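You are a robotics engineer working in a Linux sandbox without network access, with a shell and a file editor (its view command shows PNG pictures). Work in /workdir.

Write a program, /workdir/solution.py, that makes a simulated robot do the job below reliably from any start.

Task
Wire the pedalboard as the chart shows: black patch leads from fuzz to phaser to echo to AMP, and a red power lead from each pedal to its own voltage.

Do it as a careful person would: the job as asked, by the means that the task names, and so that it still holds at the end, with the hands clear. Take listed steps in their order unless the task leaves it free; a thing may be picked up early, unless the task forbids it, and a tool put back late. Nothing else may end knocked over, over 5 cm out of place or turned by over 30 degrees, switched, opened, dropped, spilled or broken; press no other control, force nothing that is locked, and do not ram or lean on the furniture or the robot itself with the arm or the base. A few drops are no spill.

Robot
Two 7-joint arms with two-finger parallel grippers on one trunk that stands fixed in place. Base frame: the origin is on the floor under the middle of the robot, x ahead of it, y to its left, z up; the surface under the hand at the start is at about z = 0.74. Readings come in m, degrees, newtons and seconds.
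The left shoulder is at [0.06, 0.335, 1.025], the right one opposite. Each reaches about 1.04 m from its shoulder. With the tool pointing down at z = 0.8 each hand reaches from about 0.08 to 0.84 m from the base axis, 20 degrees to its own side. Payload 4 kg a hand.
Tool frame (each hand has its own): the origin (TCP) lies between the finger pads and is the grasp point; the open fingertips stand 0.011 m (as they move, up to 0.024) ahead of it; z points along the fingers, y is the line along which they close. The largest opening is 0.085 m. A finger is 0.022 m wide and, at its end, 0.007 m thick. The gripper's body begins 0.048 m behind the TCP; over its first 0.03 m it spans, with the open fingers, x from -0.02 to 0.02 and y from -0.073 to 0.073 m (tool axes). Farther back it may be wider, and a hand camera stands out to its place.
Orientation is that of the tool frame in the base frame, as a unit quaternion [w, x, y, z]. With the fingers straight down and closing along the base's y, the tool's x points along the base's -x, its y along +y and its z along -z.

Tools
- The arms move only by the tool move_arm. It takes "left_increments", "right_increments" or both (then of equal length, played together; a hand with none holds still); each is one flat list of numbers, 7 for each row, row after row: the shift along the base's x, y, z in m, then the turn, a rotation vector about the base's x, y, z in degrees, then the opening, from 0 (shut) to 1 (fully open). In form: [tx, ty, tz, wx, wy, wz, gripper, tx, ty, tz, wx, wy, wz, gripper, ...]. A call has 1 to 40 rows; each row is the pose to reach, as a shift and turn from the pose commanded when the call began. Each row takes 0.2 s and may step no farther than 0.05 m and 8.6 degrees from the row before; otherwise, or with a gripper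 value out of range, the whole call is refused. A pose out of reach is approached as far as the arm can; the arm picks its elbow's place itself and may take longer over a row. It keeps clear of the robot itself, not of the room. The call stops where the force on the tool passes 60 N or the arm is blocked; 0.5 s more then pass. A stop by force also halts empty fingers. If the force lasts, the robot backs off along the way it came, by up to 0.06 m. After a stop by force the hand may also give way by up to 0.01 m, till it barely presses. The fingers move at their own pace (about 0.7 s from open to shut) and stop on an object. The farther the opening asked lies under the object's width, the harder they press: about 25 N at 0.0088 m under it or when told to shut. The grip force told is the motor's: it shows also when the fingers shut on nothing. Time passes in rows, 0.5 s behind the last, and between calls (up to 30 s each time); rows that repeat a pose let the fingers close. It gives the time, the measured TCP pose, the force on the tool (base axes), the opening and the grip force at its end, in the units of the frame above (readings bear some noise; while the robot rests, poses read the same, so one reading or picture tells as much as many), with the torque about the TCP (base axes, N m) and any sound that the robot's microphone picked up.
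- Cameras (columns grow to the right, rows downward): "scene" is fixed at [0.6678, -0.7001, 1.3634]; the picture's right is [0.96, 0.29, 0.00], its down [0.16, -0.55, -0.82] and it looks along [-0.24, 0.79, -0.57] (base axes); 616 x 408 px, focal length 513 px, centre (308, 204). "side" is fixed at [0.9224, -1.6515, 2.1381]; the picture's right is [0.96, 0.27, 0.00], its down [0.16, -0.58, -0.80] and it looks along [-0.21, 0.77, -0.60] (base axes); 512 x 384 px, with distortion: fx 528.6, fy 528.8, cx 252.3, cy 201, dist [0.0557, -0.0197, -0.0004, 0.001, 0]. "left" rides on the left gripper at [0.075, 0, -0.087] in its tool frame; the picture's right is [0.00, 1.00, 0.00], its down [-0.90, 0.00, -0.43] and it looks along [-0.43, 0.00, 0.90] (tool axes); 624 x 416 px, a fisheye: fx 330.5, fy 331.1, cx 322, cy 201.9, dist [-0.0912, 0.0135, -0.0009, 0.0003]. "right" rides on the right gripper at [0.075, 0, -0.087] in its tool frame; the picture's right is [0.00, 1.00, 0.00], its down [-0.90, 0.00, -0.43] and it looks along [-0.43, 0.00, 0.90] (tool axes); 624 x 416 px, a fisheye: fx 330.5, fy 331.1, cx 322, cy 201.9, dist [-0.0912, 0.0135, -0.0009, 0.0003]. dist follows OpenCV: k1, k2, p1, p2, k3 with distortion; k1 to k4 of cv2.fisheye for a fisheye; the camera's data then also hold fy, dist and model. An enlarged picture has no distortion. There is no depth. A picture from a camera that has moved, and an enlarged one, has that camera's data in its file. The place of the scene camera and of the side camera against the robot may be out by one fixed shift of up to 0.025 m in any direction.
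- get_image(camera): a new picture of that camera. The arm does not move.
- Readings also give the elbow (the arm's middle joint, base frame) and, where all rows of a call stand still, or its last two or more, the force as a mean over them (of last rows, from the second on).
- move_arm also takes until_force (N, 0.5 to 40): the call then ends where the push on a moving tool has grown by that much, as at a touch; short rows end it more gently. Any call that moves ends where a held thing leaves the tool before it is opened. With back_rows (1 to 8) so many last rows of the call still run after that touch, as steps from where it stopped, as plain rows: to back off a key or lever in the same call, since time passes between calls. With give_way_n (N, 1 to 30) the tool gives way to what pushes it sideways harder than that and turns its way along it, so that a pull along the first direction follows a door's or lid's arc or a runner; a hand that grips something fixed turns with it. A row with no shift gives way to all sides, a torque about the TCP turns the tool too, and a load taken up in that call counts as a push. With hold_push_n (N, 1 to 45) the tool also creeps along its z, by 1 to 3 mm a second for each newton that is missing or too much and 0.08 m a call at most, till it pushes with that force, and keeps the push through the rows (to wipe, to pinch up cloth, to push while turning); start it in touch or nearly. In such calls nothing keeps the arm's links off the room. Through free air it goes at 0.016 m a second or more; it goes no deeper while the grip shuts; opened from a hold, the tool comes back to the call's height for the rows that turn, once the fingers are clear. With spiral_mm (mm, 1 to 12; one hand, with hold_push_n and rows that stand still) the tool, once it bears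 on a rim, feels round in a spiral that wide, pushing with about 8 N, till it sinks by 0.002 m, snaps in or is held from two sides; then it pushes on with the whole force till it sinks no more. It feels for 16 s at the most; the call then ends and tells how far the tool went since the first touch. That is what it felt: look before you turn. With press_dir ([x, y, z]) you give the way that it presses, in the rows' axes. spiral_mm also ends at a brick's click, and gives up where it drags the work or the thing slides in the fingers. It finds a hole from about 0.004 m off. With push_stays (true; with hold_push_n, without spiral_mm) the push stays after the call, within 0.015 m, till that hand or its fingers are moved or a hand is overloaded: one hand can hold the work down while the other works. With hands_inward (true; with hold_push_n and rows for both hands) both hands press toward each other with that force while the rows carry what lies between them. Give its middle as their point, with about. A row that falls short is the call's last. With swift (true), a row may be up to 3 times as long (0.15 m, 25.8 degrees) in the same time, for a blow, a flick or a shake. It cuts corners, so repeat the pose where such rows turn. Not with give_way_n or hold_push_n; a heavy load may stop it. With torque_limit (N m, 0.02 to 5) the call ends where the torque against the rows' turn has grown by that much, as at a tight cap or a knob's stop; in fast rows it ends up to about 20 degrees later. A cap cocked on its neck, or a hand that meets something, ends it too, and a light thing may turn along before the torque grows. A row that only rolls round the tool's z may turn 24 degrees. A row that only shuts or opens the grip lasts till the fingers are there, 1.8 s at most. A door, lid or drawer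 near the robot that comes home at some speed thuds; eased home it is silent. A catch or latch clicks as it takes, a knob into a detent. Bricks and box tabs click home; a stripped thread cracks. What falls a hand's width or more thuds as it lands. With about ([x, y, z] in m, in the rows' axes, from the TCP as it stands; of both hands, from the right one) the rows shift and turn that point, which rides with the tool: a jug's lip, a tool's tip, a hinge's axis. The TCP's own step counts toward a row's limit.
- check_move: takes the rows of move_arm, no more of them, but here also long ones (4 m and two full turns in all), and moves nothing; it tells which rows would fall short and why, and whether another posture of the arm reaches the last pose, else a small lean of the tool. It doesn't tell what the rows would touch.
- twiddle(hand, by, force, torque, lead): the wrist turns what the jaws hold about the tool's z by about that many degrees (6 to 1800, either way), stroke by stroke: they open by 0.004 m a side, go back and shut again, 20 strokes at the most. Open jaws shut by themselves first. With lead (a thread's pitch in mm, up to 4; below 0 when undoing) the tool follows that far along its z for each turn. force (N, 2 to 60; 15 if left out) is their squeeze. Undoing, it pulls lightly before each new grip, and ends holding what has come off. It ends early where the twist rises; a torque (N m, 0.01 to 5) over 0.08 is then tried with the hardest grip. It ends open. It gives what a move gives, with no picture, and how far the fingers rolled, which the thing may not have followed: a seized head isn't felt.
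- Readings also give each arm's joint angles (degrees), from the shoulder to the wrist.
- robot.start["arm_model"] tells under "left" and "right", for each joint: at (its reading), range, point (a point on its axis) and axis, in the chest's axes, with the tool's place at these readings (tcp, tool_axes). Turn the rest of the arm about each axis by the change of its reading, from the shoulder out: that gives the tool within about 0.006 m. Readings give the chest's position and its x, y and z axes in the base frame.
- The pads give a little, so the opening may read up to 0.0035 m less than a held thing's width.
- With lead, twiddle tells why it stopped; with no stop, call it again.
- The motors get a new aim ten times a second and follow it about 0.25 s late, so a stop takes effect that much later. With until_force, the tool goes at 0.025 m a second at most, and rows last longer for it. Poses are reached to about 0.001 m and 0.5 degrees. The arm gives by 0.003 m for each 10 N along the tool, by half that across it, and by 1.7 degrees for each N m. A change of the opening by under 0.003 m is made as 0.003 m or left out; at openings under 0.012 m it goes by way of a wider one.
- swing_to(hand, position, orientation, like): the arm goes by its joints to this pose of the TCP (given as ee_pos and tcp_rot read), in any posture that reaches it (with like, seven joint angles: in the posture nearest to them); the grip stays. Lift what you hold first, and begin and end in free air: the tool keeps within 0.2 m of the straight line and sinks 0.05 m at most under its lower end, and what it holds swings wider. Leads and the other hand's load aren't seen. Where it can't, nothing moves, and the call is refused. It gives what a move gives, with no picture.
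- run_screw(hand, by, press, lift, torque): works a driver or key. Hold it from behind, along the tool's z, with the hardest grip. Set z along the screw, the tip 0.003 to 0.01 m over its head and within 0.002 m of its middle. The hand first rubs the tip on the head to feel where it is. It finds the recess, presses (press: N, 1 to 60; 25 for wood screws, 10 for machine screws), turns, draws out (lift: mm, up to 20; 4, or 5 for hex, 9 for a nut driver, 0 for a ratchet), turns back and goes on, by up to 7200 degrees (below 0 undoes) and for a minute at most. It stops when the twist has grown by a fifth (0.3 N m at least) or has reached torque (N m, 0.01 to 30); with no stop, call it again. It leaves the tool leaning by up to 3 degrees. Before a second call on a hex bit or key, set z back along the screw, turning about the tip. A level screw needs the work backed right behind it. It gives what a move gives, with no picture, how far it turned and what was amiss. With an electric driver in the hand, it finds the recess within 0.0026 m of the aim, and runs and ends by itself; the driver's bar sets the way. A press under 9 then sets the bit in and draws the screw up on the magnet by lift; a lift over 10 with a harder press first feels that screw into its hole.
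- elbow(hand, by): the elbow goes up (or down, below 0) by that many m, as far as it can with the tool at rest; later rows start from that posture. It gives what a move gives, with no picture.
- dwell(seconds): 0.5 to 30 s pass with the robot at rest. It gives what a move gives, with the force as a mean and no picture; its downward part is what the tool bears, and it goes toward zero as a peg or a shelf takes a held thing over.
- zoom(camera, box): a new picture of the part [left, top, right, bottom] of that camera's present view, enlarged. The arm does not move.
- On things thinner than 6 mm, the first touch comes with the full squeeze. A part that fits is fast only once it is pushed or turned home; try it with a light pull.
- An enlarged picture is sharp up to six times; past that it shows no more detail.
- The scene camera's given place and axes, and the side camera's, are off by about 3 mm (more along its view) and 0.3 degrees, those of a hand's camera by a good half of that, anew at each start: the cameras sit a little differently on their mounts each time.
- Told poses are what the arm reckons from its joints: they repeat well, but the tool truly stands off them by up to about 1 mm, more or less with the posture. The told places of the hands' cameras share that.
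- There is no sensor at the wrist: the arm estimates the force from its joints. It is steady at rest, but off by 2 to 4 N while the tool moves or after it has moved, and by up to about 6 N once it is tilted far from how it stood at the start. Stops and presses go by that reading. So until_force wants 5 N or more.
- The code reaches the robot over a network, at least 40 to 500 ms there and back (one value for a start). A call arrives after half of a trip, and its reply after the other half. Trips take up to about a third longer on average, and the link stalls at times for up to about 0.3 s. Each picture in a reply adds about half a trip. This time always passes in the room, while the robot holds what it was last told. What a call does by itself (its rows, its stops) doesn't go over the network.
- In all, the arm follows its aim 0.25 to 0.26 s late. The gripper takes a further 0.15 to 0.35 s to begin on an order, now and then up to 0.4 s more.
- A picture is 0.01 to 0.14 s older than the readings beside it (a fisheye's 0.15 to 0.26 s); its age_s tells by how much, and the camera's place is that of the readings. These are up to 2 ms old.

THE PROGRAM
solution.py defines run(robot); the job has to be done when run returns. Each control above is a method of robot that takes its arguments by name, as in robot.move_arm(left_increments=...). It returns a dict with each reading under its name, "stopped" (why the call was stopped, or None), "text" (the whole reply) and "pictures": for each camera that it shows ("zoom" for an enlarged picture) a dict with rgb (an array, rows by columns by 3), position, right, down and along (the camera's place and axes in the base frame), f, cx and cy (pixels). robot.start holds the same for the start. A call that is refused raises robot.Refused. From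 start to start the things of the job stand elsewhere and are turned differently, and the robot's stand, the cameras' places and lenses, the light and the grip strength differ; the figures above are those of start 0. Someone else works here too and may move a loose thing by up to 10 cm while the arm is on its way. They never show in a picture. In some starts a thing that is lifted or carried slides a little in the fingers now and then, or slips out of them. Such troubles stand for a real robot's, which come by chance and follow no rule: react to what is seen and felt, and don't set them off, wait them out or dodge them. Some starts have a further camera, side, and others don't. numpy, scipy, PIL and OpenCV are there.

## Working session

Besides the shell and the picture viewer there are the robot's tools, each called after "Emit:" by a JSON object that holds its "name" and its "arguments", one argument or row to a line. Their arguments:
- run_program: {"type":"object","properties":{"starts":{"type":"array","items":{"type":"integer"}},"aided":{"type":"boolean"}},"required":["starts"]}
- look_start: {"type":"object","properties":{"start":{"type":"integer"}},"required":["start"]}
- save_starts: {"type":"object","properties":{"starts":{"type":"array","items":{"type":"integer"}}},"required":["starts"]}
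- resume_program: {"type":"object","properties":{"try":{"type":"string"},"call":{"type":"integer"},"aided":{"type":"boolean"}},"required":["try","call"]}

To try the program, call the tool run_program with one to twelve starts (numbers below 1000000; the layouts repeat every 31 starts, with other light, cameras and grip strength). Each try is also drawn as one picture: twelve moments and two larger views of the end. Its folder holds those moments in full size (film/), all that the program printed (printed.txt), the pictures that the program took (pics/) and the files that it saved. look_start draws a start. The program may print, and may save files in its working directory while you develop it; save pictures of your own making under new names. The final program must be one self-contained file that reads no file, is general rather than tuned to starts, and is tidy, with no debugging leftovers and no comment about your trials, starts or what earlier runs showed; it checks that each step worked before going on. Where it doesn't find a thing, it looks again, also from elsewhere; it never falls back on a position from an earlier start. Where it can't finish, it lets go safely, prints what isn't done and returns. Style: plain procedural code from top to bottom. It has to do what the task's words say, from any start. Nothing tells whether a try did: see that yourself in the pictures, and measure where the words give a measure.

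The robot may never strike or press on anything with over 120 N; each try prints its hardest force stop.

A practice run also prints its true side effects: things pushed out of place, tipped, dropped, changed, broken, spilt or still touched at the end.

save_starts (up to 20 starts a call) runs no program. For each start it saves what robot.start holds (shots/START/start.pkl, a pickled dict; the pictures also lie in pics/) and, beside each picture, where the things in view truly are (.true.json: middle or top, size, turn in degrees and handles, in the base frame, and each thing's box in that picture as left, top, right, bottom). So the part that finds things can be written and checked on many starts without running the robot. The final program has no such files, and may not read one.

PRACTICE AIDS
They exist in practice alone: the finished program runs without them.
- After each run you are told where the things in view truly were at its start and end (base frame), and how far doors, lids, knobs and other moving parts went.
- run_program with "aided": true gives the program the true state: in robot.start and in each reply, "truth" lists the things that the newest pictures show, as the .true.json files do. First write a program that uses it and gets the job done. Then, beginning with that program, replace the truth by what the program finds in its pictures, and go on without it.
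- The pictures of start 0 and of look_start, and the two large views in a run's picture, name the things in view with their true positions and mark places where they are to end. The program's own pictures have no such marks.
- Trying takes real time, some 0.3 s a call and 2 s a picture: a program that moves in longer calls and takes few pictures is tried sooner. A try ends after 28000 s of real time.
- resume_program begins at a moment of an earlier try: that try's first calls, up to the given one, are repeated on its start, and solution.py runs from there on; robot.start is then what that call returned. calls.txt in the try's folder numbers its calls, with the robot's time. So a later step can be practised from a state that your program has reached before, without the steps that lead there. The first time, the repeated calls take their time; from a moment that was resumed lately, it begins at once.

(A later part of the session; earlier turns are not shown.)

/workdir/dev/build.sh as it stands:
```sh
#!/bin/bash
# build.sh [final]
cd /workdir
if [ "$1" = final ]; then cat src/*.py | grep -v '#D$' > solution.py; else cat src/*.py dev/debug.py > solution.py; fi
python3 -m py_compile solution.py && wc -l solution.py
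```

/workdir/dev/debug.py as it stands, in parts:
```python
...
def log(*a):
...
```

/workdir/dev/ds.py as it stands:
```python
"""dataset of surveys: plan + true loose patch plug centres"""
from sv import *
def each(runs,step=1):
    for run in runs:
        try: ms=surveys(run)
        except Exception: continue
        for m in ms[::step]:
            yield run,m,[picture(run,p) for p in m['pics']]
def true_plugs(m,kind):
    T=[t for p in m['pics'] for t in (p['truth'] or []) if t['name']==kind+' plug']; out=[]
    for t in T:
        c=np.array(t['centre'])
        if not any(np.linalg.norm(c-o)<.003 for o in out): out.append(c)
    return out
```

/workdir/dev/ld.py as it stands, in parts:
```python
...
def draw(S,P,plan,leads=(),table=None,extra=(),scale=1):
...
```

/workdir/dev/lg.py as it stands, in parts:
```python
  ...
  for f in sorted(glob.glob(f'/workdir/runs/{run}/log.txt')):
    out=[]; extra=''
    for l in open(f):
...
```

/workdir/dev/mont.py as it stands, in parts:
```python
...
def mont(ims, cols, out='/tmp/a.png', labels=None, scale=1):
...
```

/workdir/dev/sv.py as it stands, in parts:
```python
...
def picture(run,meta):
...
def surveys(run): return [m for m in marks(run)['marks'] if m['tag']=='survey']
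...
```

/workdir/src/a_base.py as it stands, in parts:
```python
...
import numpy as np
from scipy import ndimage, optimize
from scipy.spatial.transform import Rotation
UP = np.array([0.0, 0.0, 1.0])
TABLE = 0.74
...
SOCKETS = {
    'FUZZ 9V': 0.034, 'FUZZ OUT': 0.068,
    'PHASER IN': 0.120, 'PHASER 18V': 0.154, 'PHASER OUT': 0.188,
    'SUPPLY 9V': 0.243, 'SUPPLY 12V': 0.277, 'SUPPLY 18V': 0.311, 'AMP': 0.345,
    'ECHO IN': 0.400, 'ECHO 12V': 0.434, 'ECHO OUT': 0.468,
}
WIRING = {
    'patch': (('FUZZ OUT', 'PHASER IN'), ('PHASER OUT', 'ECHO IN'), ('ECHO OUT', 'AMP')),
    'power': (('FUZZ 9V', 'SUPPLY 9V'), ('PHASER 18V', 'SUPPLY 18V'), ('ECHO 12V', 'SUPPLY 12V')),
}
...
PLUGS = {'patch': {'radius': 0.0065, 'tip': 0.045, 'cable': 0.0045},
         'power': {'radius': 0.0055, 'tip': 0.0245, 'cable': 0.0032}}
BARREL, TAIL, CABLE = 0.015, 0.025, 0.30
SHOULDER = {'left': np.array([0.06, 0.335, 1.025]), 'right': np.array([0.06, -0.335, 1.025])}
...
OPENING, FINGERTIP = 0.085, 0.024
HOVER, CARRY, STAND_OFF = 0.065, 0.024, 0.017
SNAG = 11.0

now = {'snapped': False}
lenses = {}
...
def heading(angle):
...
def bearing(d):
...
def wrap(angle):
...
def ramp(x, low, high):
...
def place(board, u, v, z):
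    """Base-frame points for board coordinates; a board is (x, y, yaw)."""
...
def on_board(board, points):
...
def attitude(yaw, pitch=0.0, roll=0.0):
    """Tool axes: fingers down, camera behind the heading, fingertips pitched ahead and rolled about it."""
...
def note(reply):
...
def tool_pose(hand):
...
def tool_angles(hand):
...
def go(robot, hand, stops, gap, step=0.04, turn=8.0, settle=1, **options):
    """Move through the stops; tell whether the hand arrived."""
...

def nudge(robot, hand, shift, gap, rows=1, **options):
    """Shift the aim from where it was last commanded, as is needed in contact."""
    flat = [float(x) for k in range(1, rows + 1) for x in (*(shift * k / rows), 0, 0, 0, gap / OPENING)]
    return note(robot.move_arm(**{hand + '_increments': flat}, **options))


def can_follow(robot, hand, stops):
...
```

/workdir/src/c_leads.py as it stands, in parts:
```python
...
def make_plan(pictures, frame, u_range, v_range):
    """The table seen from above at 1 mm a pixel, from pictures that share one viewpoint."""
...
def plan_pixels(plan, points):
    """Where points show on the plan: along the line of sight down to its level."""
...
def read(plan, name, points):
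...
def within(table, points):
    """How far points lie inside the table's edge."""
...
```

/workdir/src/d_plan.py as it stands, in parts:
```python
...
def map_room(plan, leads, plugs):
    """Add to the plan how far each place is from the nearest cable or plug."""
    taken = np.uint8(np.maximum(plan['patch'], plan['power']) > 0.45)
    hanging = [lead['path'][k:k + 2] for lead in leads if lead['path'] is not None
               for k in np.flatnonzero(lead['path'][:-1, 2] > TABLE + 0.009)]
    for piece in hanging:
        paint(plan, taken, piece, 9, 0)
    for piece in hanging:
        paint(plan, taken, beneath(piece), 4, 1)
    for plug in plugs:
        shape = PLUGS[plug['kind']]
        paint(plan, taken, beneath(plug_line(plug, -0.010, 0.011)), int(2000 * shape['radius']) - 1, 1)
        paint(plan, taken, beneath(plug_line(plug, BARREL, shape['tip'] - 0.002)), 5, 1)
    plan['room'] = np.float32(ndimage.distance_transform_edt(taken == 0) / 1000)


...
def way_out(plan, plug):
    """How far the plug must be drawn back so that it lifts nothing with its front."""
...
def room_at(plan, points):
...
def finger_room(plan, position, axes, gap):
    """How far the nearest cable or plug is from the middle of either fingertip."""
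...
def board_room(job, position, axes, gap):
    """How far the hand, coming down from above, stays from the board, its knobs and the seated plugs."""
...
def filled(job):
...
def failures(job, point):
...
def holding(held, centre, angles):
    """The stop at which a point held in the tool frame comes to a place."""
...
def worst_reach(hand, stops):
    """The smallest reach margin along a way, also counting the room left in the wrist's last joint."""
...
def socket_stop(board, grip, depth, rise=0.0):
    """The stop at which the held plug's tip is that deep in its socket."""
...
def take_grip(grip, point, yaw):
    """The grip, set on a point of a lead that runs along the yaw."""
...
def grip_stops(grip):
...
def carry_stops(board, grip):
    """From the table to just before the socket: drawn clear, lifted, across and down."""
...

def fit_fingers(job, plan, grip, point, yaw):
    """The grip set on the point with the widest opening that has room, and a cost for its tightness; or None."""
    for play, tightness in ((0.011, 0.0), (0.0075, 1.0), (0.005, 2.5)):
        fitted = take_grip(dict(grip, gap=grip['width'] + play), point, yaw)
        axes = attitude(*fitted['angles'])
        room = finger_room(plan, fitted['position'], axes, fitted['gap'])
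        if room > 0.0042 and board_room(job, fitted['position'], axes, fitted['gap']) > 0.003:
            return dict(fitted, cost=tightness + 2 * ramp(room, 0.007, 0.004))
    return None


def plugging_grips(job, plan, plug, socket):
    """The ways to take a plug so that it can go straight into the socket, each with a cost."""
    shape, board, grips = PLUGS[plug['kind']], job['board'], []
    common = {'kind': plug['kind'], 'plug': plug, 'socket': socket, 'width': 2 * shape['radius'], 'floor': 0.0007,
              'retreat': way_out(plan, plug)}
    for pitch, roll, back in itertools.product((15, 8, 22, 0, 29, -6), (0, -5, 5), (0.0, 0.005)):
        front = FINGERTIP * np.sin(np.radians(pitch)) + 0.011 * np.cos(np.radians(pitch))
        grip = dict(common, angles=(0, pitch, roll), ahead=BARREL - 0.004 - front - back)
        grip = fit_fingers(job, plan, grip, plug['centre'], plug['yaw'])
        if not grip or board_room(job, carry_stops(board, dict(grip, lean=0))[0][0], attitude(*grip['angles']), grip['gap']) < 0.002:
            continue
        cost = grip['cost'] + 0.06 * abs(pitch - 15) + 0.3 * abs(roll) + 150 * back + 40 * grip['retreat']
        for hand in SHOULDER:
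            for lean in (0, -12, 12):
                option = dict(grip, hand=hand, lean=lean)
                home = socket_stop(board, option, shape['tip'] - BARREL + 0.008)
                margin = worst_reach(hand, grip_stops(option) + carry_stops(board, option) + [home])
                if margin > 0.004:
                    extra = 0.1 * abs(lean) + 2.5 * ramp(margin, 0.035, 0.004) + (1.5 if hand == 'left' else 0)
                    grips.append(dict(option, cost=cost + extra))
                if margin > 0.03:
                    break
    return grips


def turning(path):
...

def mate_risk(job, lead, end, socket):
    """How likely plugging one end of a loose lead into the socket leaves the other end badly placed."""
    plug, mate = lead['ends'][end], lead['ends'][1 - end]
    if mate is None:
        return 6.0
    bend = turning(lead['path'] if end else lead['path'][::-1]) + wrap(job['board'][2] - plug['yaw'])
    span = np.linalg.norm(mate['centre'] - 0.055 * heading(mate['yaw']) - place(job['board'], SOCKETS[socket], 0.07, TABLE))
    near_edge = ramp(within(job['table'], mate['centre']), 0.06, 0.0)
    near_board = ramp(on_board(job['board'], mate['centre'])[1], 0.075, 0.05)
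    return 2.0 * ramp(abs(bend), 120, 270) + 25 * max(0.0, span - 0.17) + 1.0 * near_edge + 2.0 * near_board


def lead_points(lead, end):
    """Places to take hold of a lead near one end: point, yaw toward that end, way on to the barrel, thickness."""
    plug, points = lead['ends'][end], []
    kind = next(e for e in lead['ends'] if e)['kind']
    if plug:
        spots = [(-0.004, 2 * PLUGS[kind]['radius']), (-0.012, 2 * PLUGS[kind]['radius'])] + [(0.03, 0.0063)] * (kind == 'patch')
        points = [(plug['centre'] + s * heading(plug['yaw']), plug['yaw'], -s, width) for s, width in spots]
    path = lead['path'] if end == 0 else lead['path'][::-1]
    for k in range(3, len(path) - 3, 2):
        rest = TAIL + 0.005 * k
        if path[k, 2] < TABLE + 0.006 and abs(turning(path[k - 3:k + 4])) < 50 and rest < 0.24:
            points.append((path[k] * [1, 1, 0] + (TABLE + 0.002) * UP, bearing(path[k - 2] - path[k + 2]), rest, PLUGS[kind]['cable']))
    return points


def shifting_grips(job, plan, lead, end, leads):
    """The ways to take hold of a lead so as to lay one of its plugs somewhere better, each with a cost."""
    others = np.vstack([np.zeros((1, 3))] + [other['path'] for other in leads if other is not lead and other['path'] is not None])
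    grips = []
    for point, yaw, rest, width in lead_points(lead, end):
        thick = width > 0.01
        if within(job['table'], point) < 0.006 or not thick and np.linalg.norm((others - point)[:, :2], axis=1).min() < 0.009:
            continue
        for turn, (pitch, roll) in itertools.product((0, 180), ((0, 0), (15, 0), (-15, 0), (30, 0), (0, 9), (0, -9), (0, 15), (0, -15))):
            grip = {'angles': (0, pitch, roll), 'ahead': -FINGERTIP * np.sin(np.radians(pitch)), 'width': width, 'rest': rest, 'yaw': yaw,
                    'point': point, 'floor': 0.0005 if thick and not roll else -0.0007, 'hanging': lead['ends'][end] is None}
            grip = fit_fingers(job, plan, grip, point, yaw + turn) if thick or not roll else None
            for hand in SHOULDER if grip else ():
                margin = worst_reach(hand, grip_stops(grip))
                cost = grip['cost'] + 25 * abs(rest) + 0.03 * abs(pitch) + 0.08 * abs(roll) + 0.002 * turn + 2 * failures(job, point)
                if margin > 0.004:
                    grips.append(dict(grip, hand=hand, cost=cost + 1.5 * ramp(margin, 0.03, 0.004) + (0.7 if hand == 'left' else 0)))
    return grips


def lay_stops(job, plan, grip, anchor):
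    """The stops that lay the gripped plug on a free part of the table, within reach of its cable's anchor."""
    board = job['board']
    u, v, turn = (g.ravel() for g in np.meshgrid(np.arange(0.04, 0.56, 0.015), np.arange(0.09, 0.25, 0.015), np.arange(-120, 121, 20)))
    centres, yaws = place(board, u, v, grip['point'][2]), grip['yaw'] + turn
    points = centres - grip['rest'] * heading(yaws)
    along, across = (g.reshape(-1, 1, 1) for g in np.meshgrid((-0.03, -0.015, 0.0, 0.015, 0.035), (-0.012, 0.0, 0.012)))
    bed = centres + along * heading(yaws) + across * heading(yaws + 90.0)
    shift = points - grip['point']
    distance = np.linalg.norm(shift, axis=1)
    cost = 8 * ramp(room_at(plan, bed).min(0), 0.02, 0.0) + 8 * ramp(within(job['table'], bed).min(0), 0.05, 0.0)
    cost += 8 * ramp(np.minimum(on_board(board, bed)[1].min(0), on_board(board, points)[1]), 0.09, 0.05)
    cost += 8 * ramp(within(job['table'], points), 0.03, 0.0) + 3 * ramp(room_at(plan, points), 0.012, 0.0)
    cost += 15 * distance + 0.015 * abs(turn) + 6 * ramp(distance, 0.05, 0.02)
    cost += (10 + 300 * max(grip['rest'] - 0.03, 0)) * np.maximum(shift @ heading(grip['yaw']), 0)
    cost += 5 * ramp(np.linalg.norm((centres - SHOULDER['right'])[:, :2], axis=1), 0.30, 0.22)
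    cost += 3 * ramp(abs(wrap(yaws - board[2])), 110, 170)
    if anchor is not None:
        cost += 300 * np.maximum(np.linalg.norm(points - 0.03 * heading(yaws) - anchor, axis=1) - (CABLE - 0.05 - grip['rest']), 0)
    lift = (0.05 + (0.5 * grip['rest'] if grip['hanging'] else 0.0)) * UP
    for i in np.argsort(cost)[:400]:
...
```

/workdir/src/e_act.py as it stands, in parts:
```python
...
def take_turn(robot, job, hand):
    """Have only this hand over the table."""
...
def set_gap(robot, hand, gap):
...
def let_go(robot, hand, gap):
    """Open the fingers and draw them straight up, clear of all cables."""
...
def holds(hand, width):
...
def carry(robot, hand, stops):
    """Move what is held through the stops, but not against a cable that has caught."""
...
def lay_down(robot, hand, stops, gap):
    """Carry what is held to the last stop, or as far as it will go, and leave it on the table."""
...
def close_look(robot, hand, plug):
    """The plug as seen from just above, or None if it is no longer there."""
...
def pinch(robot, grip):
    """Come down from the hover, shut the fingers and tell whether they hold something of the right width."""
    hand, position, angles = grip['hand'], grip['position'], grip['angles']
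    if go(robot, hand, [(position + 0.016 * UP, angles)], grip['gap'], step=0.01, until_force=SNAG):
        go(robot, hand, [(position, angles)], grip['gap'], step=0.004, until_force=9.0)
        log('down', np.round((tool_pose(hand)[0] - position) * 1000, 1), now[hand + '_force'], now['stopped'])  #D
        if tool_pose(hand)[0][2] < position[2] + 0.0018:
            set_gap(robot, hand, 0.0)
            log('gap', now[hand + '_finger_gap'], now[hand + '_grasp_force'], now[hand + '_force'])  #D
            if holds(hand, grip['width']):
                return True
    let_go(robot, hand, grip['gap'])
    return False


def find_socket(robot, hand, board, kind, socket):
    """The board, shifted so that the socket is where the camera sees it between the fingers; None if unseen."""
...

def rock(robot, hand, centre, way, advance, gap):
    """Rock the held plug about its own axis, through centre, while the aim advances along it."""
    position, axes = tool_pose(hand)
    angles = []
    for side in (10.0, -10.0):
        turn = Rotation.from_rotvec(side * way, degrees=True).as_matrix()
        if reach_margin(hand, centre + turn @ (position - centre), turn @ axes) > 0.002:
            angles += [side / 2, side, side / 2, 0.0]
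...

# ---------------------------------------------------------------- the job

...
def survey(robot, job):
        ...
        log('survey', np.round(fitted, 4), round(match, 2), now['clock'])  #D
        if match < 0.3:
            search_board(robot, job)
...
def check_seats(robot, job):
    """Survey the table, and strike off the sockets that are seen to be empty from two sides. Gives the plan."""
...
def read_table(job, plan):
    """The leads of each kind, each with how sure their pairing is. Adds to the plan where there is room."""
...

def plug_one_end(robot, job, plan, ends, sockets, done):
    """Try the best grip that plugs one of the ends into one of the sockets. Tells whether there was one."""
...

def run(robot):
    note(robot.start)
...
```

```bash
cd /workdir; cp -r src /tmp/src_019; python3 - <<'EOF'
import re
p='src/d_plan.py'; s=open(p).read()

a=s.index('def mate_risk'); b=s.index('def lead_points')
s=s[:a]+'''def clear_of(board, connections, points):
    """How far points are from where these leads will hang, or from where their plugs will bar the hand."""
    x, spots = np.linspace(-1, 1, 41), [(-1.0, -1.0)]
    for sockets in connections:
        low, high = min(SOCKETS[s] for s in sockets), max(SOCKETS[s] for s in sockets)
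        sag = np.sqrt(0.136 ** 2 - (high - low) ** 2 / 4) if high > low else 0.0
        for share in (1.0, 0.7, 0.4) if high - low < 0.14 else (1.0,):
            spots += zip((low + high + x * (high - low)) / 2, 0.045 + share * sag * (1 - x * x) ** 0.7)
        spots += itertools.product((low, high), (0.02, 0.04, 0.062))
    return spatial.cKDTree(spots).query(np.stack(on_board(board, points), -1))[0]


def made(job):
    return [sockets for kind in PLUGS for sockets in job['seated'][kind] if sockets]


def mate_risk(job, lead, end, socket):
    """How likely plugging one end of a loose lead into the socket leaves the other end badly placed."""
    board, plug, mate = job['board'], lead['ends'][end], lead['ends'][1 - end]
    if mate is None:
        return 6.0
    curl = ramp(abs(turning(lead['path'] if end else lead['path'][::-1]) + wrap(board[2] - plug['yaw'])), 130, 270)
    pull = place(board, SOCKETS[socket], 0.07, TABLE) - mate['centre'] + 0.055 * heading(mate['yaw'])
    span = np.linalg.norm(pull)
    landing = mate['centre'] + (0.075 * curl - 0.015) * heading(board[2]) + pull * max(0.0, 1 - 0.2 / span)
    near_board = ramp(on_board(board, landing)[1], 0.07, 0.035)
    near_edge = ramp(within(job['table'], landing), 0.03, -0.01)
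    covered = ramp(clear_of(board, made(job) + [[socket]], landing), 0.035, 0.015)
    return 1.5 * curl + 25 * max(0.0, span - 0.17) + 6 * near_board + 2 * near_edge + 3 * covered


'''+s[b:]

a=s.index('def shifting_grips')
s=s[:a]+'''def shifting_grips(job, plan, lead, end, leads):
    """The ways to take hold of a lead so as to lay one of its plugs somewhere better, each with a cost."""
    others = np.vstack([np.zeros((1, 3))] + [other['path'] for other in leads if other is not lead and other['path'] is not None])
    plug, grips = lead['ends'][end], []
    common = {'lead': lead, 'end': end, 'retreat': way_out(plan, plug) if plug else 0.0}
    for point, yaw, rest, width in lead_points(lead, end):
        thick = width > 0.01
        if within(job['table'], point) < 0.006:
            continue
        crowding = 0.0 if thick else 6 * ramp(np.linalg.norm((others - point)[:, :2], axis=1).min(), 0.012, 0.006)
        for turn, (pitch, roll) in itertools.product((0, 180), ((0, 0), (15, 0), (-15, 0), (30, 0), (0, 9), (0, -9), (0, 15), (0, -15))):
            grip = dict(common, angles=(0, pitch, roll), ahead=-FINGERTIP * np.sin(np.radians(pitch)), width=width, rest=rest, yaw=yaw,
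                        point=point, turn=turn, floor=0.0005 if thick and not roll else -0.0007, plug=plug if rest < TAIL else None)
            grip = fit_fingers(job, plan, grip, point, yaw + turn, 0.0) if thick or not roll else None
            for hand in SHOULDER if grip else ():
                margin = worst_reach(hand, grip_stops(grip))
                cost = grip['cost'] + crowding + 30 * abs(rest) + 0.03 * abs(pitch) + 0.08 * abs(roll) + 0.002 * turn
                cost += 2.5 * failures(job, point) + 1.5 * ramp(margin, 0.03, 0.004) + (0.7 if hand == 'left' else 0)
                if margin > 0.004:
                    grips.append(dict(grip, hand=hand, cost=cost))
    return grips


def lay_choices(board, grip):
    """Places for the gripped point, with the yaws that its plug gets there: turned by the hand, or trailing."""
    turns = np.arange(-120, 121, 20) if grip['plug'] else [0]
    u, v, turn = (g.ravel() for g in np.meshgrid(np.arange(0.04, 0.55, 0.012), np.arange(0.062, 0.28, 0.012), turns))
    points = place(board, u, v, grip['point'][2])
    if grip['plug']:
        return points, grip['yaw'] + turn
    lead, end = grip['lead'], grip['end']
    back = (lead['ends'][end]['centre'] if lead['ends'][end] else lead['path'][-end]) - points
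    taut = np.linalg.norm(back[:, :2], axis=1) > grip['rest'] + 0.015
    taut &= abs(wrap(bearing(back) - grip['yaw'])) < 120
    return points[taut], bearing(back[taut])


def lay_stops(job, plan, grip, connections):
    """The stops that lay the gripped plug on a free part of the table, clear of the connections, and their cost."""
    board, mate = job['board'], grip['lead']['ends'][1 - grip['end']]
    points, yaws = lay_choices(board, grip)
    centres, turn, shift = points + grip['rest'] * heading(yaws), wrap(yaws - grip['yaw']), points - grip['point']
    along, across = (g.reshape(-1, 1, 1) for g in np.meshgrid((-0.025, -0.012, 0.0, 0.012, 0.025), (-0.012, 0.0, 0.012)))
    bed = centres + along * heading(yaws) + across * heading(yaws + 90.0)
    distance = np.linalg.norm(shift, axis=1)
    cost = 8 * ramp(room_at(plan, bed).min(0), 0.016, 0.0) + 3 * ramp(room_at(plan, points), 0.012, 0.0)
    cost += 8 * ramp(within(job['table'], bed).min(0), 0.035, 0.0) + 8 * ramp(within(job['table'], points), 0.025, 0.0)
    cost += 8 * ramp(on_board(board, bed)[1].min(0), 0.075, 0.02) + 4 * ramp(on_board(board, bed)[0].max(0), 0.51, 0.53)
    cost += 12 * ramp(clear_of(board, connections, centres), 0.04, 0.02)
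    cost += 12 * distance + 0.012 * abs(turn) + 6 * ramp(distance, 0.05, 0.02) + 2 * ramp(abs(wrap(yaws - board[2])), 120, 180)
    wrists = centres - 0.08 * heading(yaws) - SHOULDER['right']
    cost += 4 * ramp(abs(np.linalg.norm(wrists[:, :2], axis=1) - 0.48), 0.19, 0.25)
    for other in plan['plugs']:
        if other is not grip['lead']['ends'][grip['end']]:
            offset = other['centre'] - grip['point']
            nearest = np.clip(shift @ offset / (distance ** 2 + 1e-9), 0, 1)[:, None] * shift
            cost += 3 * ramp(np.linalg.norm(offset - nearest, axis=1), 0.025, 0.012)
    if mate:
        span = np.linalg.norm(points - 0.03 * heading(yaws) - mate['centre'] + 0.05 * heading(mate['yaw']), axis=1)
        cost += (300 if 'socket' in mate else 40) * np.maximum(span - (CABLE - 0.05 - max(grip['rest'], 0.0)), 0)
    clear = grip['position'] - grip['retreat'] * heading(grip['yaw']) + 0.003 * UP
    lift = (0.055 if grip['plug'] else 0.02 if grip['lead']['ends'][grip['end']] else 0.04 + 0.5 * grip['rest']) * UP
    for i in np.argsort(cost)[:300]:
        angles = (grip['angles'][0] + turn[i], grip['angles'][1], 0.0)
        goal = holding(grip['held'], points[i] + 0.002 * UP, angles)[0]
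        stops = [(clear, grip['angles']), (clear + lift, grip['angles']), (goal + lift, angles), (goal, angles)]
        if min(board_room(job, p, attitude(*a), grip['gap']) for p, a in stops) > 0.002 and worst_reach(grip['hand'], stops) > 0.006:
            return dict(grip, stops=stops, bed=centres[i], bed_yaw=yaws[i], cost=grip['cost'] + cost[i])
    return None
'''

s=s.replace('''def fit_fingers(job, plan, grip, point, yaw):
    """The grip set on the point with the widest opening that has room, and a cost for its tightness; or None."""
    for play, tightness in ((0.011, 0.0), (0.0075, 1.0), (0.005, 2.5)):
        fitted = take_grip(dict(grip, gap=grip['width'] + play), point, yaw)
        axes = attitude(*fitted['angles'])
        room = finger_room(plan, fitted['position'], axes, fitted['gap'])
        if room > 0.0042 and board_room(job, fitted['position'], axes, fitted['gap']) > 0.003:
            return dict(fitted, cost=tightness + 2 * ramp(room, 0.007, 0.004))
    return None
''','''def fit_fingers(job, plan, grip, point, yaw, least_room):
    """The grip set on the point with the opening that has most room, and a cost for its tightness; or None."""
    options = []
    for play, tightness in ((0.011, 0.0), (0.0075, 1.0), (0.005, 2.5)):
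        fitted = take_grip(dict(grip, gap=grip['width'] + play), point, yaw)
        axes = attitude(*fitted['angles'])
        room = finger_room(plan, fitted['position'], axes, fitted['gap'])
        if room >= least_room and board_room(job, fitted['position'], axes, fitted['gap']) > 0.003:
            options.append(dict(fitted, cost=tightness + 2 * ramp(room, 0.007, 0.004) + 12 * ramp(room, 0.004, 0.0)))
            if room > 0.0055:
                break
    return min(options, key=lambda option: option['cost'], default=None)
''')
s=s.replace("grip = fit_fingers(job, plan, grip, plug['centre'], plug['yaw'])","grip = fit_fingers(job, plan, grip, plug['centre'], plug['yaw'], 0.0042)")
s=s.replace("itertools.product((15, 8, 22, 0, 29, -6), (0, -5, 5), (0.0, 0.005))","itertools.product((8, 15, 0, 22, 29, -6), (0, -5, 5), (0.0, 0.005))")
s=s.replace("0.06 * abs(pitch - 15)","0.06 * abs(pitch - 10)")
s=s.replace("""'floor': 0.0007,
              'retreat': way_out(plan, plug)}""","""'floor': 0.0007,
              'rest': 0.0, 'turn': 0, 'retreat': way_out(plan, plug)}""")
s=s.replace("""    plan['room'] = np.float32""","""    plan['plugs'] = plugs
    plan['room'] = np.float32""")
open(p,'w').write(s)

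p='src/a_base.py'; s=open(p).read()
s=s.replace('from scipy import ndimage, optimize','from scipy import ndimage, optimize, spatial')
s=s.replace('''def nudge(robot, hand, shift, gap, rows=1, **options):
    """Shift the aim from where it was last commanded, as is needed in contact."""
    flat = [float(x) for k in range(1, rows + 1) for x in (*(shift * k / rows), 0, 0, 0, gap / OPENING)]
    return note(robot.move_arm(**{hand + '_increments': flat}, **options))
''','''def nudge(robot, hand, shift, gap, rows=1, turn=np.zeros(3)):
    """Shift and turn the aim from where it was last commanded, as is needed in contact."""
    flat = [float(x) for k in range(1, rows + 1) for x in (*(shift * k / rows), *(turn * k / rows), gap / OPENING)]
    return note(robot.move_arm(**{hand + '_increments': flat}))
''')
open(p,'w').write(s)

p='src/e_act.py'; s=open(p).read()
a=s.index('def rock('); b=s.index('# ---------------------------------------------------------------- the job')
s=s[:a]+'''def press(robot, hand, inward, travel, limit, gap):
    """Push inward in short steps, up to a snap, the force limit or the end of the travel. Gives how far the hand went.

    The arm yields under the push; the aim makes up for that and gives way to side forces, so the plug stays straight."""
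    (start, axes), idle = tool_pose(hand), np.array(now[hand + '_force'])
    slope = np.tan(np.radians(tool_angles(hand)[1]))
    aim, relief, load = np.zeros(3), np.zeros(3), np.zeros(3)
    gone, stalls = 0.0, 0
    while not now['snapped'] and gone < travel and stalls < 3 and now[hand + '_finger_gap'] > 0.001:
        force, lag = -load @ inward, aim @ inward - gone
        step = np.clip(min((limit - force) / 2200, limit / 1500 - lag), 0.0, 0.003 if force < 4.0 else 0.002)
        side = load + force * inward
        relief = np.clip(relief + 0.0002 * side * ramp(np.linalg.norm(side), 2.0, 5.0), -0.0025, 0.0025)
        shift = (aim @ inward + step) * inward + relief + slope * max(lag, 0.0) * UP - aim
        turn = Rotation.from_matrix(axes @ tool_pose(hand)[1].T).as_rotvec(degrees=True)
        reply = nudge(robot, hand, shift, gap, rows=2, turn=np.clip(turn, -0.7, 0.7) * (force > 4.0))
        aim, before = aim + shift, gone
        gone, load = (tool_pose(hand)[0] - start) @ inward, now[hand + '_force'] - idle
        stalls = stalls + 1 if step < 0.001 and gone - before < 0.0006 else 0
        log('   push aim %.1f gone %.1f F %.1f' % (aim @ inward * 1000, gone * 1000, -load @ inward), np.round(load @ attitude(bearing(inward)) * [1, 1, -1], 1)[1:], now[hand + '_finger_gap'], np.round(relief * 1000, 1), 'SNAP' * now['snapped'])  #D
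        if reply['stopped']:
            break
    position, axes_now = tool_pose(hand)
    if aim @ inward - gone > 0.0015 and not reply['stopped']:
        nudge(robot, hand, position - start - aim, gap)
    return gone


def push_home(robot, board, grip, depth):
    """Close the fingers behind the barrel of a plug that stands in its socket, and push it till it snaps."""
    hand, shape, inward = grip['hand'], PLUGS[grip['kind']], heading(board[2])
    full, gap = shape['tip'] - BARREL, shape['cable'] + 0.0015
    for limit in (19.0, 25.0):
        log('BOOT', round(depth, 4))  #D
        position, angles = socket_stop(board, grip, depth - 0.034)
        set_gap(robot, hand, 0.022)
        go(robot, hand, [(position, angles), (position - 0.009 * UP, angles)], 0.022, step=0.006, until_force=SNAG)
        set_gap(robot, hand, gap)
        press(robot, hand, inward, full - depth + 0.016, limit, gap)
        if now['snapped']:
            return True
        depth -= 0.004
    return False


def insert(robot, board, grip, rise):
    """Work the plug into its socket. Gives 'home', 'out' (it is before the socket again) or 'stuck'."""
    hand, full = grip['hand'], PLUGS[grip['kind']]['tip'] - BARREL
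    travel, limit, enough = (0.016, 11.0, 0.008) if grip['kind'] == 'patch' else (full + 0.006, 16.0, 0.004)
    now['snapped'] = False
    go(robot, hand, [socket_stop(board, grip, -0.005, rise)], 0.0, step=0.01, until_force=SNAG)
    depth = press(robot, hand, heading(board[2]), travel + 0.005, limit, 0.0) - 0.005
    if depth < enough and not now['snapped']:
        log('PULL', round(depth, 4))  #D
        return 'out' if carry(robot, hand, [socket_stop(board, grip, -STAND_OFF)]) or depth < 0.003 else 'stuck'
    return 'home' if now['snapped'] or push_home(robot, board, grip, min(depth, full - 0.004)) else 'stuck'


def take(robot, grip):
    """Go above the grip's place, look closely at its plug and pinch. Gives the grip as it is held, or None."""
    hand, plug = grip['hand'], grip['plug']
    arrived = go(robot, hand, grip_stops(grip)[:1], grip['gap'])
    seen = arrived and plug and close_look(robot, hand, plug)
    if seen:
        grip = take_grip(dict(grip, plug=seen), seen['centre'] - grip['rest'] * heading(seen['yaw']), seen['yaw'] + grip['turn'])
    if arrived and (seen or 'socket' not in grip) and pinch(robot, grip):
        return grip
    let_go(robot, hand, grip['gap'])
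    return None


def connect(robot, job, grip):
    """Take the plug, carry it to its socket and push it home; else put it back. Gives what became of it."""
    hand, board = grip['hand'], job['board']
    grip = take(robot, grip)
    if not grip:
        return 'out'
    position, axes = tool_pose(hand)
    grip['held'] = (grip['plug']['centre'] - position) @ axes * [1, 0, 1]
    way = carry_stops(board, grip)
    arrived = carry(robot, hand, way[:3]) and holds(hand, grip['width'])
    arrived = arrived and go(robot, hand, way[3:], 0.0, step=0.012, until_force=SNAG)
    log('carried', arrived, now[hand + '_finger_gap'], now[hand + '_force'], now[hand + '_joint angles'])  #D
    for rise in (0.0, 0.003, -0.003) if arrived else ():
        seen = find_socket(robot, hand, board, grip['kind'], grip['socket']) if holds(hand, grip['width']) else None
        if seen is None:
            break
        board = seen
        result = insert(robot, board, grip, rise)
        if result != 'out':
            let_go(robot, hand, grip['width'] + 0.009)
            return result
    above = tool_pose(hand)[0] * [1, 1, 0] + max(way[2][0][2], tool_pose(hand)[0][2]) * UP
    lifted = tool_pose(hand)[0][2] > way[0][0][2] + 0.02
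    lay_down(robot, hand, [(above, tool_angles(hand)), way[1]] * int(lifted) + [way[0]], grip['gap'])
    return 'out'


'''+s[b:]
s=s.replace('''            if holds(hand, grip['width']):
                return True
    let_go(robot, hand, grip['gap'])
    return False
''','''            return holds(hand, grip['width'])
    return False
''')
s=s.replace("if match < 0.3:","if match < 0.2:")
a=s.index('def plug_one_end'); b=s.index('def run(robot)')
s=s[:a]+'''def plug_one_end(robot, job, plan, ends, sockets, done, most_risk):
    """Try the best grip that plugs one of the ends into one of the sockets. Tells whether there was one."""
    grips, refusals = [], []
    for (lead, end), socket in itertools.product(ends, sockets):
        plug = lead['ends'][end]
        if plug and within(job['table'], plug['centre']) > 0.0 and failures(job, plug['centre']) % 3 < 2:
            risk = 0.0 if done else mate_risk(job, lead, end, socket)
            grips += [dict(grip, cost=grip['cost'] + risk + 2.5 * failures(job, plug['centre']))
                      for grip in (plugging_grips(job, plan, plug, socket) if risk < most_risk else ())]
    for grip in sorted(grips, key=lambda grip: grip['cost']):
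        sort = (grip['hand'], grip['socket'], grip['plug']['yaw'])
        if refusals.count(sort) == 3:
            continue
        take_turn(robot, job, grip['hand'])
        home = socket_stop(job['board'], grip, PLUGS[grip['kind']]['tip'] - BARREL + 0.006)
        log('try', grip['hand'], grip['socket'], np.int32(np.array(on_board(job['board'], grip['plug']['centre'])) * 1000), grip['angles'][1:], grip['lean'], 'gap', round(grip['gap'], 4), 'retreat', round(grip['retreat'], 3), round(grip['cost'], 1))  #D
        if can_follow(robot, grip['hand'], grip_stops(grip) + carry_stops(job['board'], grip) + [home]):
            result = connect(robot, job, grip)
            log({'home': 'SEATED', 'out': 'FAILED', 'stuck': 'STUCK'}[result], grip['socket'], now['clock'])  #D
            if result == 'out':
                job['failed'].append(grip['plug']['centre'])
            else:
                done.append(grip['socket'])
                job['stuck'].update([grip['socket']] * (result == 'stuck'))
            return True
        refusals.append(sort)
    return False


def best_shifts(job, plan, ends, leads, connections):
    """The best ways to lay one of the ends where it can be seen and taken, clear of the connections."""
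    grips = sorted((grip for lead, end in ends for grip in shifting_grips(job, plan, lead, end, leads)), key=lambda grip: grip['cost'])
    shifts, spots = [], []
    for grip in grips:
        spot = (grip['hand'], grip['rest'], grip['yaw'], grip['turn'])
        if spots.count(spot) < 2 and len(spots) < 24:
            spots.append(spot)
            shifts += filter(None, [lay_stops(job, plan, grip, connections)])
    return sorted(shifts, key=lambda shift: shift['cost'])


def shift_one_end(robot, job, shifts):
    """Carry out the first of the shifts that the arm can follow. Tells whether there was one."""
    for shift in shifts[:8]:
        take_turn(robot, job, shift['hand'])
        log('SHIFT', shift['hand'], np.int32(np.array(on_board(job['board'], shift['point'])) * 1000), np.round(shift['angles']), shift['rest'], 'to', np.int32(np.array(on_board(job['board'], shift['bed'])) * 1000), int(wrap(shift['bed_yaw'] - job['board'][2])), round(shift['cost'], 1))  #D
        if can_follow(robot, shift['hand'], grip_stops(shift) + shift['stops']):
            job['failed'].append(shift['point'])
            if take(robot, shift):
                lay_down(robot, shift['hand'], shift['stops'], shift['gap'])
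                plug = shift['lead']['ends'][shift['end']]
                for pair in job['earlier'][plug['kind']] if plug else ():
                    pair[np.all(pair == plug['centre'], axis=1)] = shift['bed']
            return True
    return False


def loose_ends(leads):
    return [(lead, end) for lead in leads if lead['ends'][0] and 'socket' not in lead['ends'][0] for end in (0, 1)]


def make_way(robot, job, plan, ends, leads, kind, index):
    """Lay aside one of the ends that the connection would cover. Tells whether there was one to move."""
    board = job['board']
    later = made(job) + list(WIRING['patch']) + [WIRING[kind][index]]
    plugs = [(lead['ends'][end], lead, end) for lead, end in ends if lead['ends'][end] and lead['ends'][end]['score'] > 0.6]
    for plug, lead, end in sorted(plugs, key=lambda item: on_board(board, item[0]['centre'])[1]):
        if clear_of(board, [WIRING[kind][index]], plug['centre']) < 0.027 and failures(job, plug['centre']) < 3:
            log('WAY', np.int32(np.array(on_board(job['board'], plug['centre'])) * 1000))  #D
            shifts = [shift for shift in best_shifts(job, plan, [(lead, end)], leads, later) if shift['cost'] < 16]
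            if shift_one_end(robot, job, shifts):
                return True
    return False


def next_step(robot, job, plan, kind, index, attempt):
    """Bring a connection one step on: make way for it, plug in one end, or lay a plug where it can be taken."""
    board, found = job['board'], read_table(job, plan)
    (leads, margin), all_leads = found[kind], found['patch'][0] + found['power'][0]
    log('leads', [(round(l['cost'], 1), [e and (e.get('socket') or (*np.int32(np.array(on_board(job['board'], e['centre'])) * 1000).tolist(), int(wrap(e['yaw'] - job['board'][2])), round(float(e['score']), 2))) for e in l['ends']]) for l in leads], round(margin, 1))  #D
    done = job['seated'][kind][index]
    sockets = [socket for socket in WIRING[kind][index] if socket not in done]
    if done:
        ends = [(lead, 1) for lead in leads if lead['ends'][0] and lead['ends'][0].get('socket') == done[0]]
        unsure = margin < 3.0 or ends[0][0]['ends'][1] is None
        if unsure and attempt == 0:
            log('UNSURE')  #D
            return
        if not (unsure and attempt < 4) and plug_one_end(robot, job, plan, ends, sockets, done, np.inf):
            return
    else:
        ends = sorted(loose_ends(leads), key=lambda e: on_board(board, e[0]['ends'][e[1]]['centre'])[1] if e[0]['ends'][e[1]] else 1.0)
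        ends = [(lead, end) for lead, end in ends if lead is ends[0][0] or attempt >= 9]
        others = [(lead, end) for lead, end in loose_ends(all_leads) if not any(lead is chosen for chosen, _ in ends)]
        if attempt < 7 and make_way(robot, job, plan, others, all_leads, kind, index):
            return
        if plug_one_end(robot, job, plan, ends, sockets, done, 5.5 if attempt < 8 else np.inf):
            return
        ends = ends[:1] if attempt < 8 else ends
    if not shift_one_end(robot, job, best_shifts(job, plan, ends, all_leads, made(job))):
        job['failed'] += [lead['ends'][end]['centre'] for lead, end in ends if lead['ends'][end]]
        log('NOTHING TO DO')  #D


def wire(robot, job):
    """Work through the connections in the chart's order. One that won't go is left till the others are made."""
    connections = [(kind, index) for kind in WIRING for index in range(3)]
    tries = dict.fromkeys(connections, 0)
    for step in range(80):
        plan = check_seats(robot, job)
        unmade = [c for c in connections if len(job['seated'][c[0]][c[1]]) < 2 and tries[c] < 20]
        if plan is None or not unmade:
            return
        kind, index = min(unmade, key=lambda c: tries[c] // 14)
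        before = len(filled(job))
        next_step(robot, job, plan, kind, index, tries[kind, index])
        progress = len(filled(job)) > before
        tries[kind, index] = 0 if progress else tries[kind, index] + 1
        job['view'] = 0 if progress else job['view'] + 1


'''+s[b:]
open(p,'w').write(s)
EOF
cat > dev/dry.py <<'EOF'
"""dry run of next_step on stored surveys: dry.py RUN call [RUN call ...]; draws the chosen action"""
from ds import *
S=lib(); ims=[]; lab=[]
np.set_printoptions(suppress=True, precision=3, legacy='1.25')
act={}
S.take_turn=lambda *a:None; S.can_follow=lambda *a:True
S.connect=lambda r,j,g:(act.update(g=g),'home')[1]
S.take=lambda r,g:act.update(g=g)
S.now['clock']=0
S.log=lambda *a:print('  ',*a) if a[0] not in ('leads','SEATED') or 'leads' in sys.argv else None
for a in sys.argv[1:]:
    if 'start' in a: run=a; continue
    if a=='leads': continue
    a,_,att=a.partition(':')
    m=min(surveys(run),key=lambda m:abs(m['call']-int(a))); P=[picture(run,p) for p in m['pics']]; b=m['board']
    plan=S.make_plan(P,b,(-0.1,0.64),(-0.03,0.34)); job=dict(board=b,table=m['table'],failed=[],seated=m['seated'],earlier=m['earlier'],stuck=set())
    k,i=[(k,i) for k in S.WIRING for i in range(3) if len(m['seated'][k][i])<2][0]
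    print(run,m['call'],k,i); t=time.time(); act.clear(); S.next_step(None,job,plan,k,i,int(att or 0)); print('   %.1f s'%(time.time()-t))
    im=draw(S,P,plan); g=act.get('g'); px=lambda X:tuple(int(x) for x in S.plan_pixels(plan,np.array([X]))[::-1,0])
    if g:
        cv2.circle(im,px(g['point'] if 'bed' in g else g['plug']['centre']),7,(255,0,255),2)
        if 'bed' in g: cv2.line(im,px(g['bed']-0.015*S.heading(g['bed_yaw'])),px(g['bed']+0.015*S.heading(g['bed_yaw'])),(0,120,255),9); cv2.line(im,px(g['bed']),px(g['bed']+0.028*S.heading(g['bed_yaw'])),(0,120,255),3)
    ims.append(im[:330,40:680]); lab.append(f'{run} {m["call"]}')
mont(ims,3,labels=lab,scale=0.8)
EOF
dev/build.sh; cd dev; python3 dry.py 019_start0 11 86 173 019_start1 11 019_start10 11 71 192 019_start21 68 127 019_start4 71 019_start5 70 019_start7 88
```

```text
1321 solution.py
019_start0 11 patch 0
   WAY [ 87 183]
   SHIFT right [ 83 183] [-33.   0.   0.] 0.004 to [175 110] -100 1.7
   8.4 s
019_start0 86 patch 1
   WAY [334  92]
   SHIFT right [338  92] [132.   0.   0.] 0.004 to [204 145] 83 1.8
   7.5 s
019_start0 173 patch 2
   WAY [340  57]
   SHIFT right [343  58] [132.  15.   0.] 0.004 to [204 145] 84 2.5
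   6.7 s
019_start1 11 patch 0
   WAY [111 186]
   SHIFT right [107 185] [-54.   0.   0.] 0.004 to [184 190] -4 2.2
   8.9 s
019_start10 11 patch 0
   SHIFT right [14 66] [77.  0.  0.] 0.2 to [150  51] -33 32.8
   8.3 s
019_start10 71 patch 1
   WAY [374  72]
   SHIFT right [383  65] [128.   0.   0.] 0.012 to [494 122] 7 6.6
   8.2 s
019_start10 192 patch 2
   SHIFT left [264  96] [62.  0. -9.] 0.012 to [212 143] 141 8.8
   7.1 s
019_start21 68 patch 1
   WAY [414  67]
   SHIFT right [452  69] [127. -15.   0.] 0.04 to [485 172] 33 5.8
   8.2 s
019_start21 127 patch 2
   WAY [337  46]
   SHIFT right [348  48] [122.   0.  -9.] 0.012 to [364 191] 76 2.9
   8.1 s
019_start4 71 patch 1
   WAY [330  95]
   SHIFT right [334  95] [85.  0.  0.] 0.004 to [216 147] 106 1.9
   8.2 s
019_start5 70 patch 1
   WAY [409  74]
   SHIFT right [496  89] [113.   0.   0.] 0.09 to [485 161] 40 11.8
   9.4 s
019_start7 88 patch 1
   WAY [377  47]
   SHIFT right [381  48] [132.   0.  -9.] 0.004 to [300  85] 85 2.5
   8.6 s
```

View /tmp/a.png

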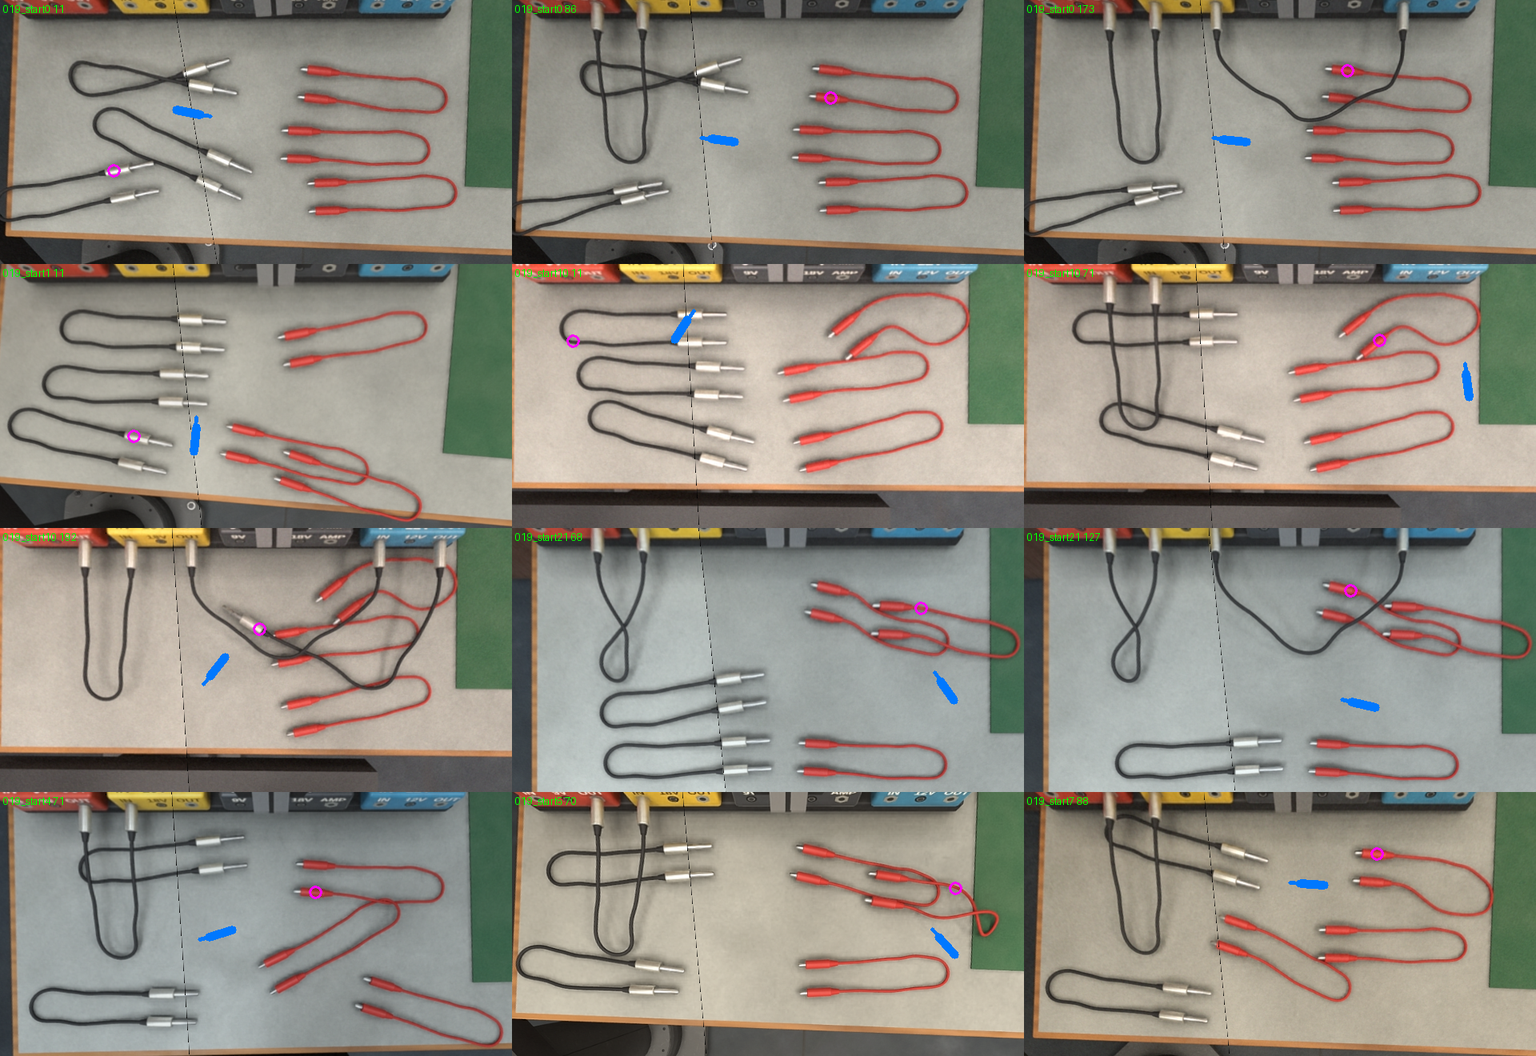

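```bash
cd /workdir; python3 - <<'EOF'
p='src/d_plan.py'; s=open(p).read()
s=s.replace("sag = np.sqrt(0.136 ** 2 - (high - low) ** 2 / 4) if high > low else 0.0","sag = min(np.sqrt(0.136 ** 2 - (high - low) ** 2 / 4), 0.11) if high > low else 0.0")
s=s.replace("((0, 0), (15, 0), (-15, 0), (30, 0), (0, 9), (0, -9), (0, 15), (0, -15))","TILTS")
s=s.replace("def shifting_grips(job","def shifting_grips(job")
open(p,'w').write(s)
p='src/a_base.py'; s=open(p).read()
s=s.replace("SNAG = 11.0\n","SNAG = 11.0\nTILTS = [(pitch, 0) for pitch in (0, 15, -15, 30)] + [(0, roll) for roll in (9, -9, 15, -15, 20, -20)]\n")
open(p,'w').write(s)
p='dev/lg.py'; s=open(p).read()
s=s.replace("""k=re.match(r'SHIFT (\\w)\\w+ \\[ *(\\S+) +(\\S+) *\\] \\[.*?\\] (\\S+)',t).groups(); out.append(f'{sv}:{"L " if k[0]=="l" else ""}shift@{k[1]},{k[2]}/{float(k[3])*1000:.0f}')""",
"""k=re.match(r'SHIFT (\\w)\\w+ \\[ *(\\S+) +(\\S+) *\\] \\[.*?\\] (\\S+) to \\[ *(\\S+) +(\\S+) *\\] \\S+ (\\S+)',t).groups(); out.append(f'{sv}:{"L " if k[0]=="l" else ""}{"way" if way==sv else "shift"}@{k[1]},{k[2]}/{float(k[3])*1000:.0f}>{k[4]},{k[5]}'+(f'(c{float(k[6]):.0f})' if float(k[6])>10 else ''))
        elif t.startswith('WAY'): way=sv
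        elif t.startswith('down') and float(t.split('[')[1].split(']')[0].split()[2])>1.8: out[-1]+=' high'
        elif t.startswith('BOOT'):
            if boot==sv: out[-1]+=' BOOT2['+n+']'
            boot=sv""")
s=s.replace("out=[]; extra=''","out=['']; way=boot=None")
open(p,'w').write(s)
EOF
dev/build.sh
```

```text
1322 solution.py
```

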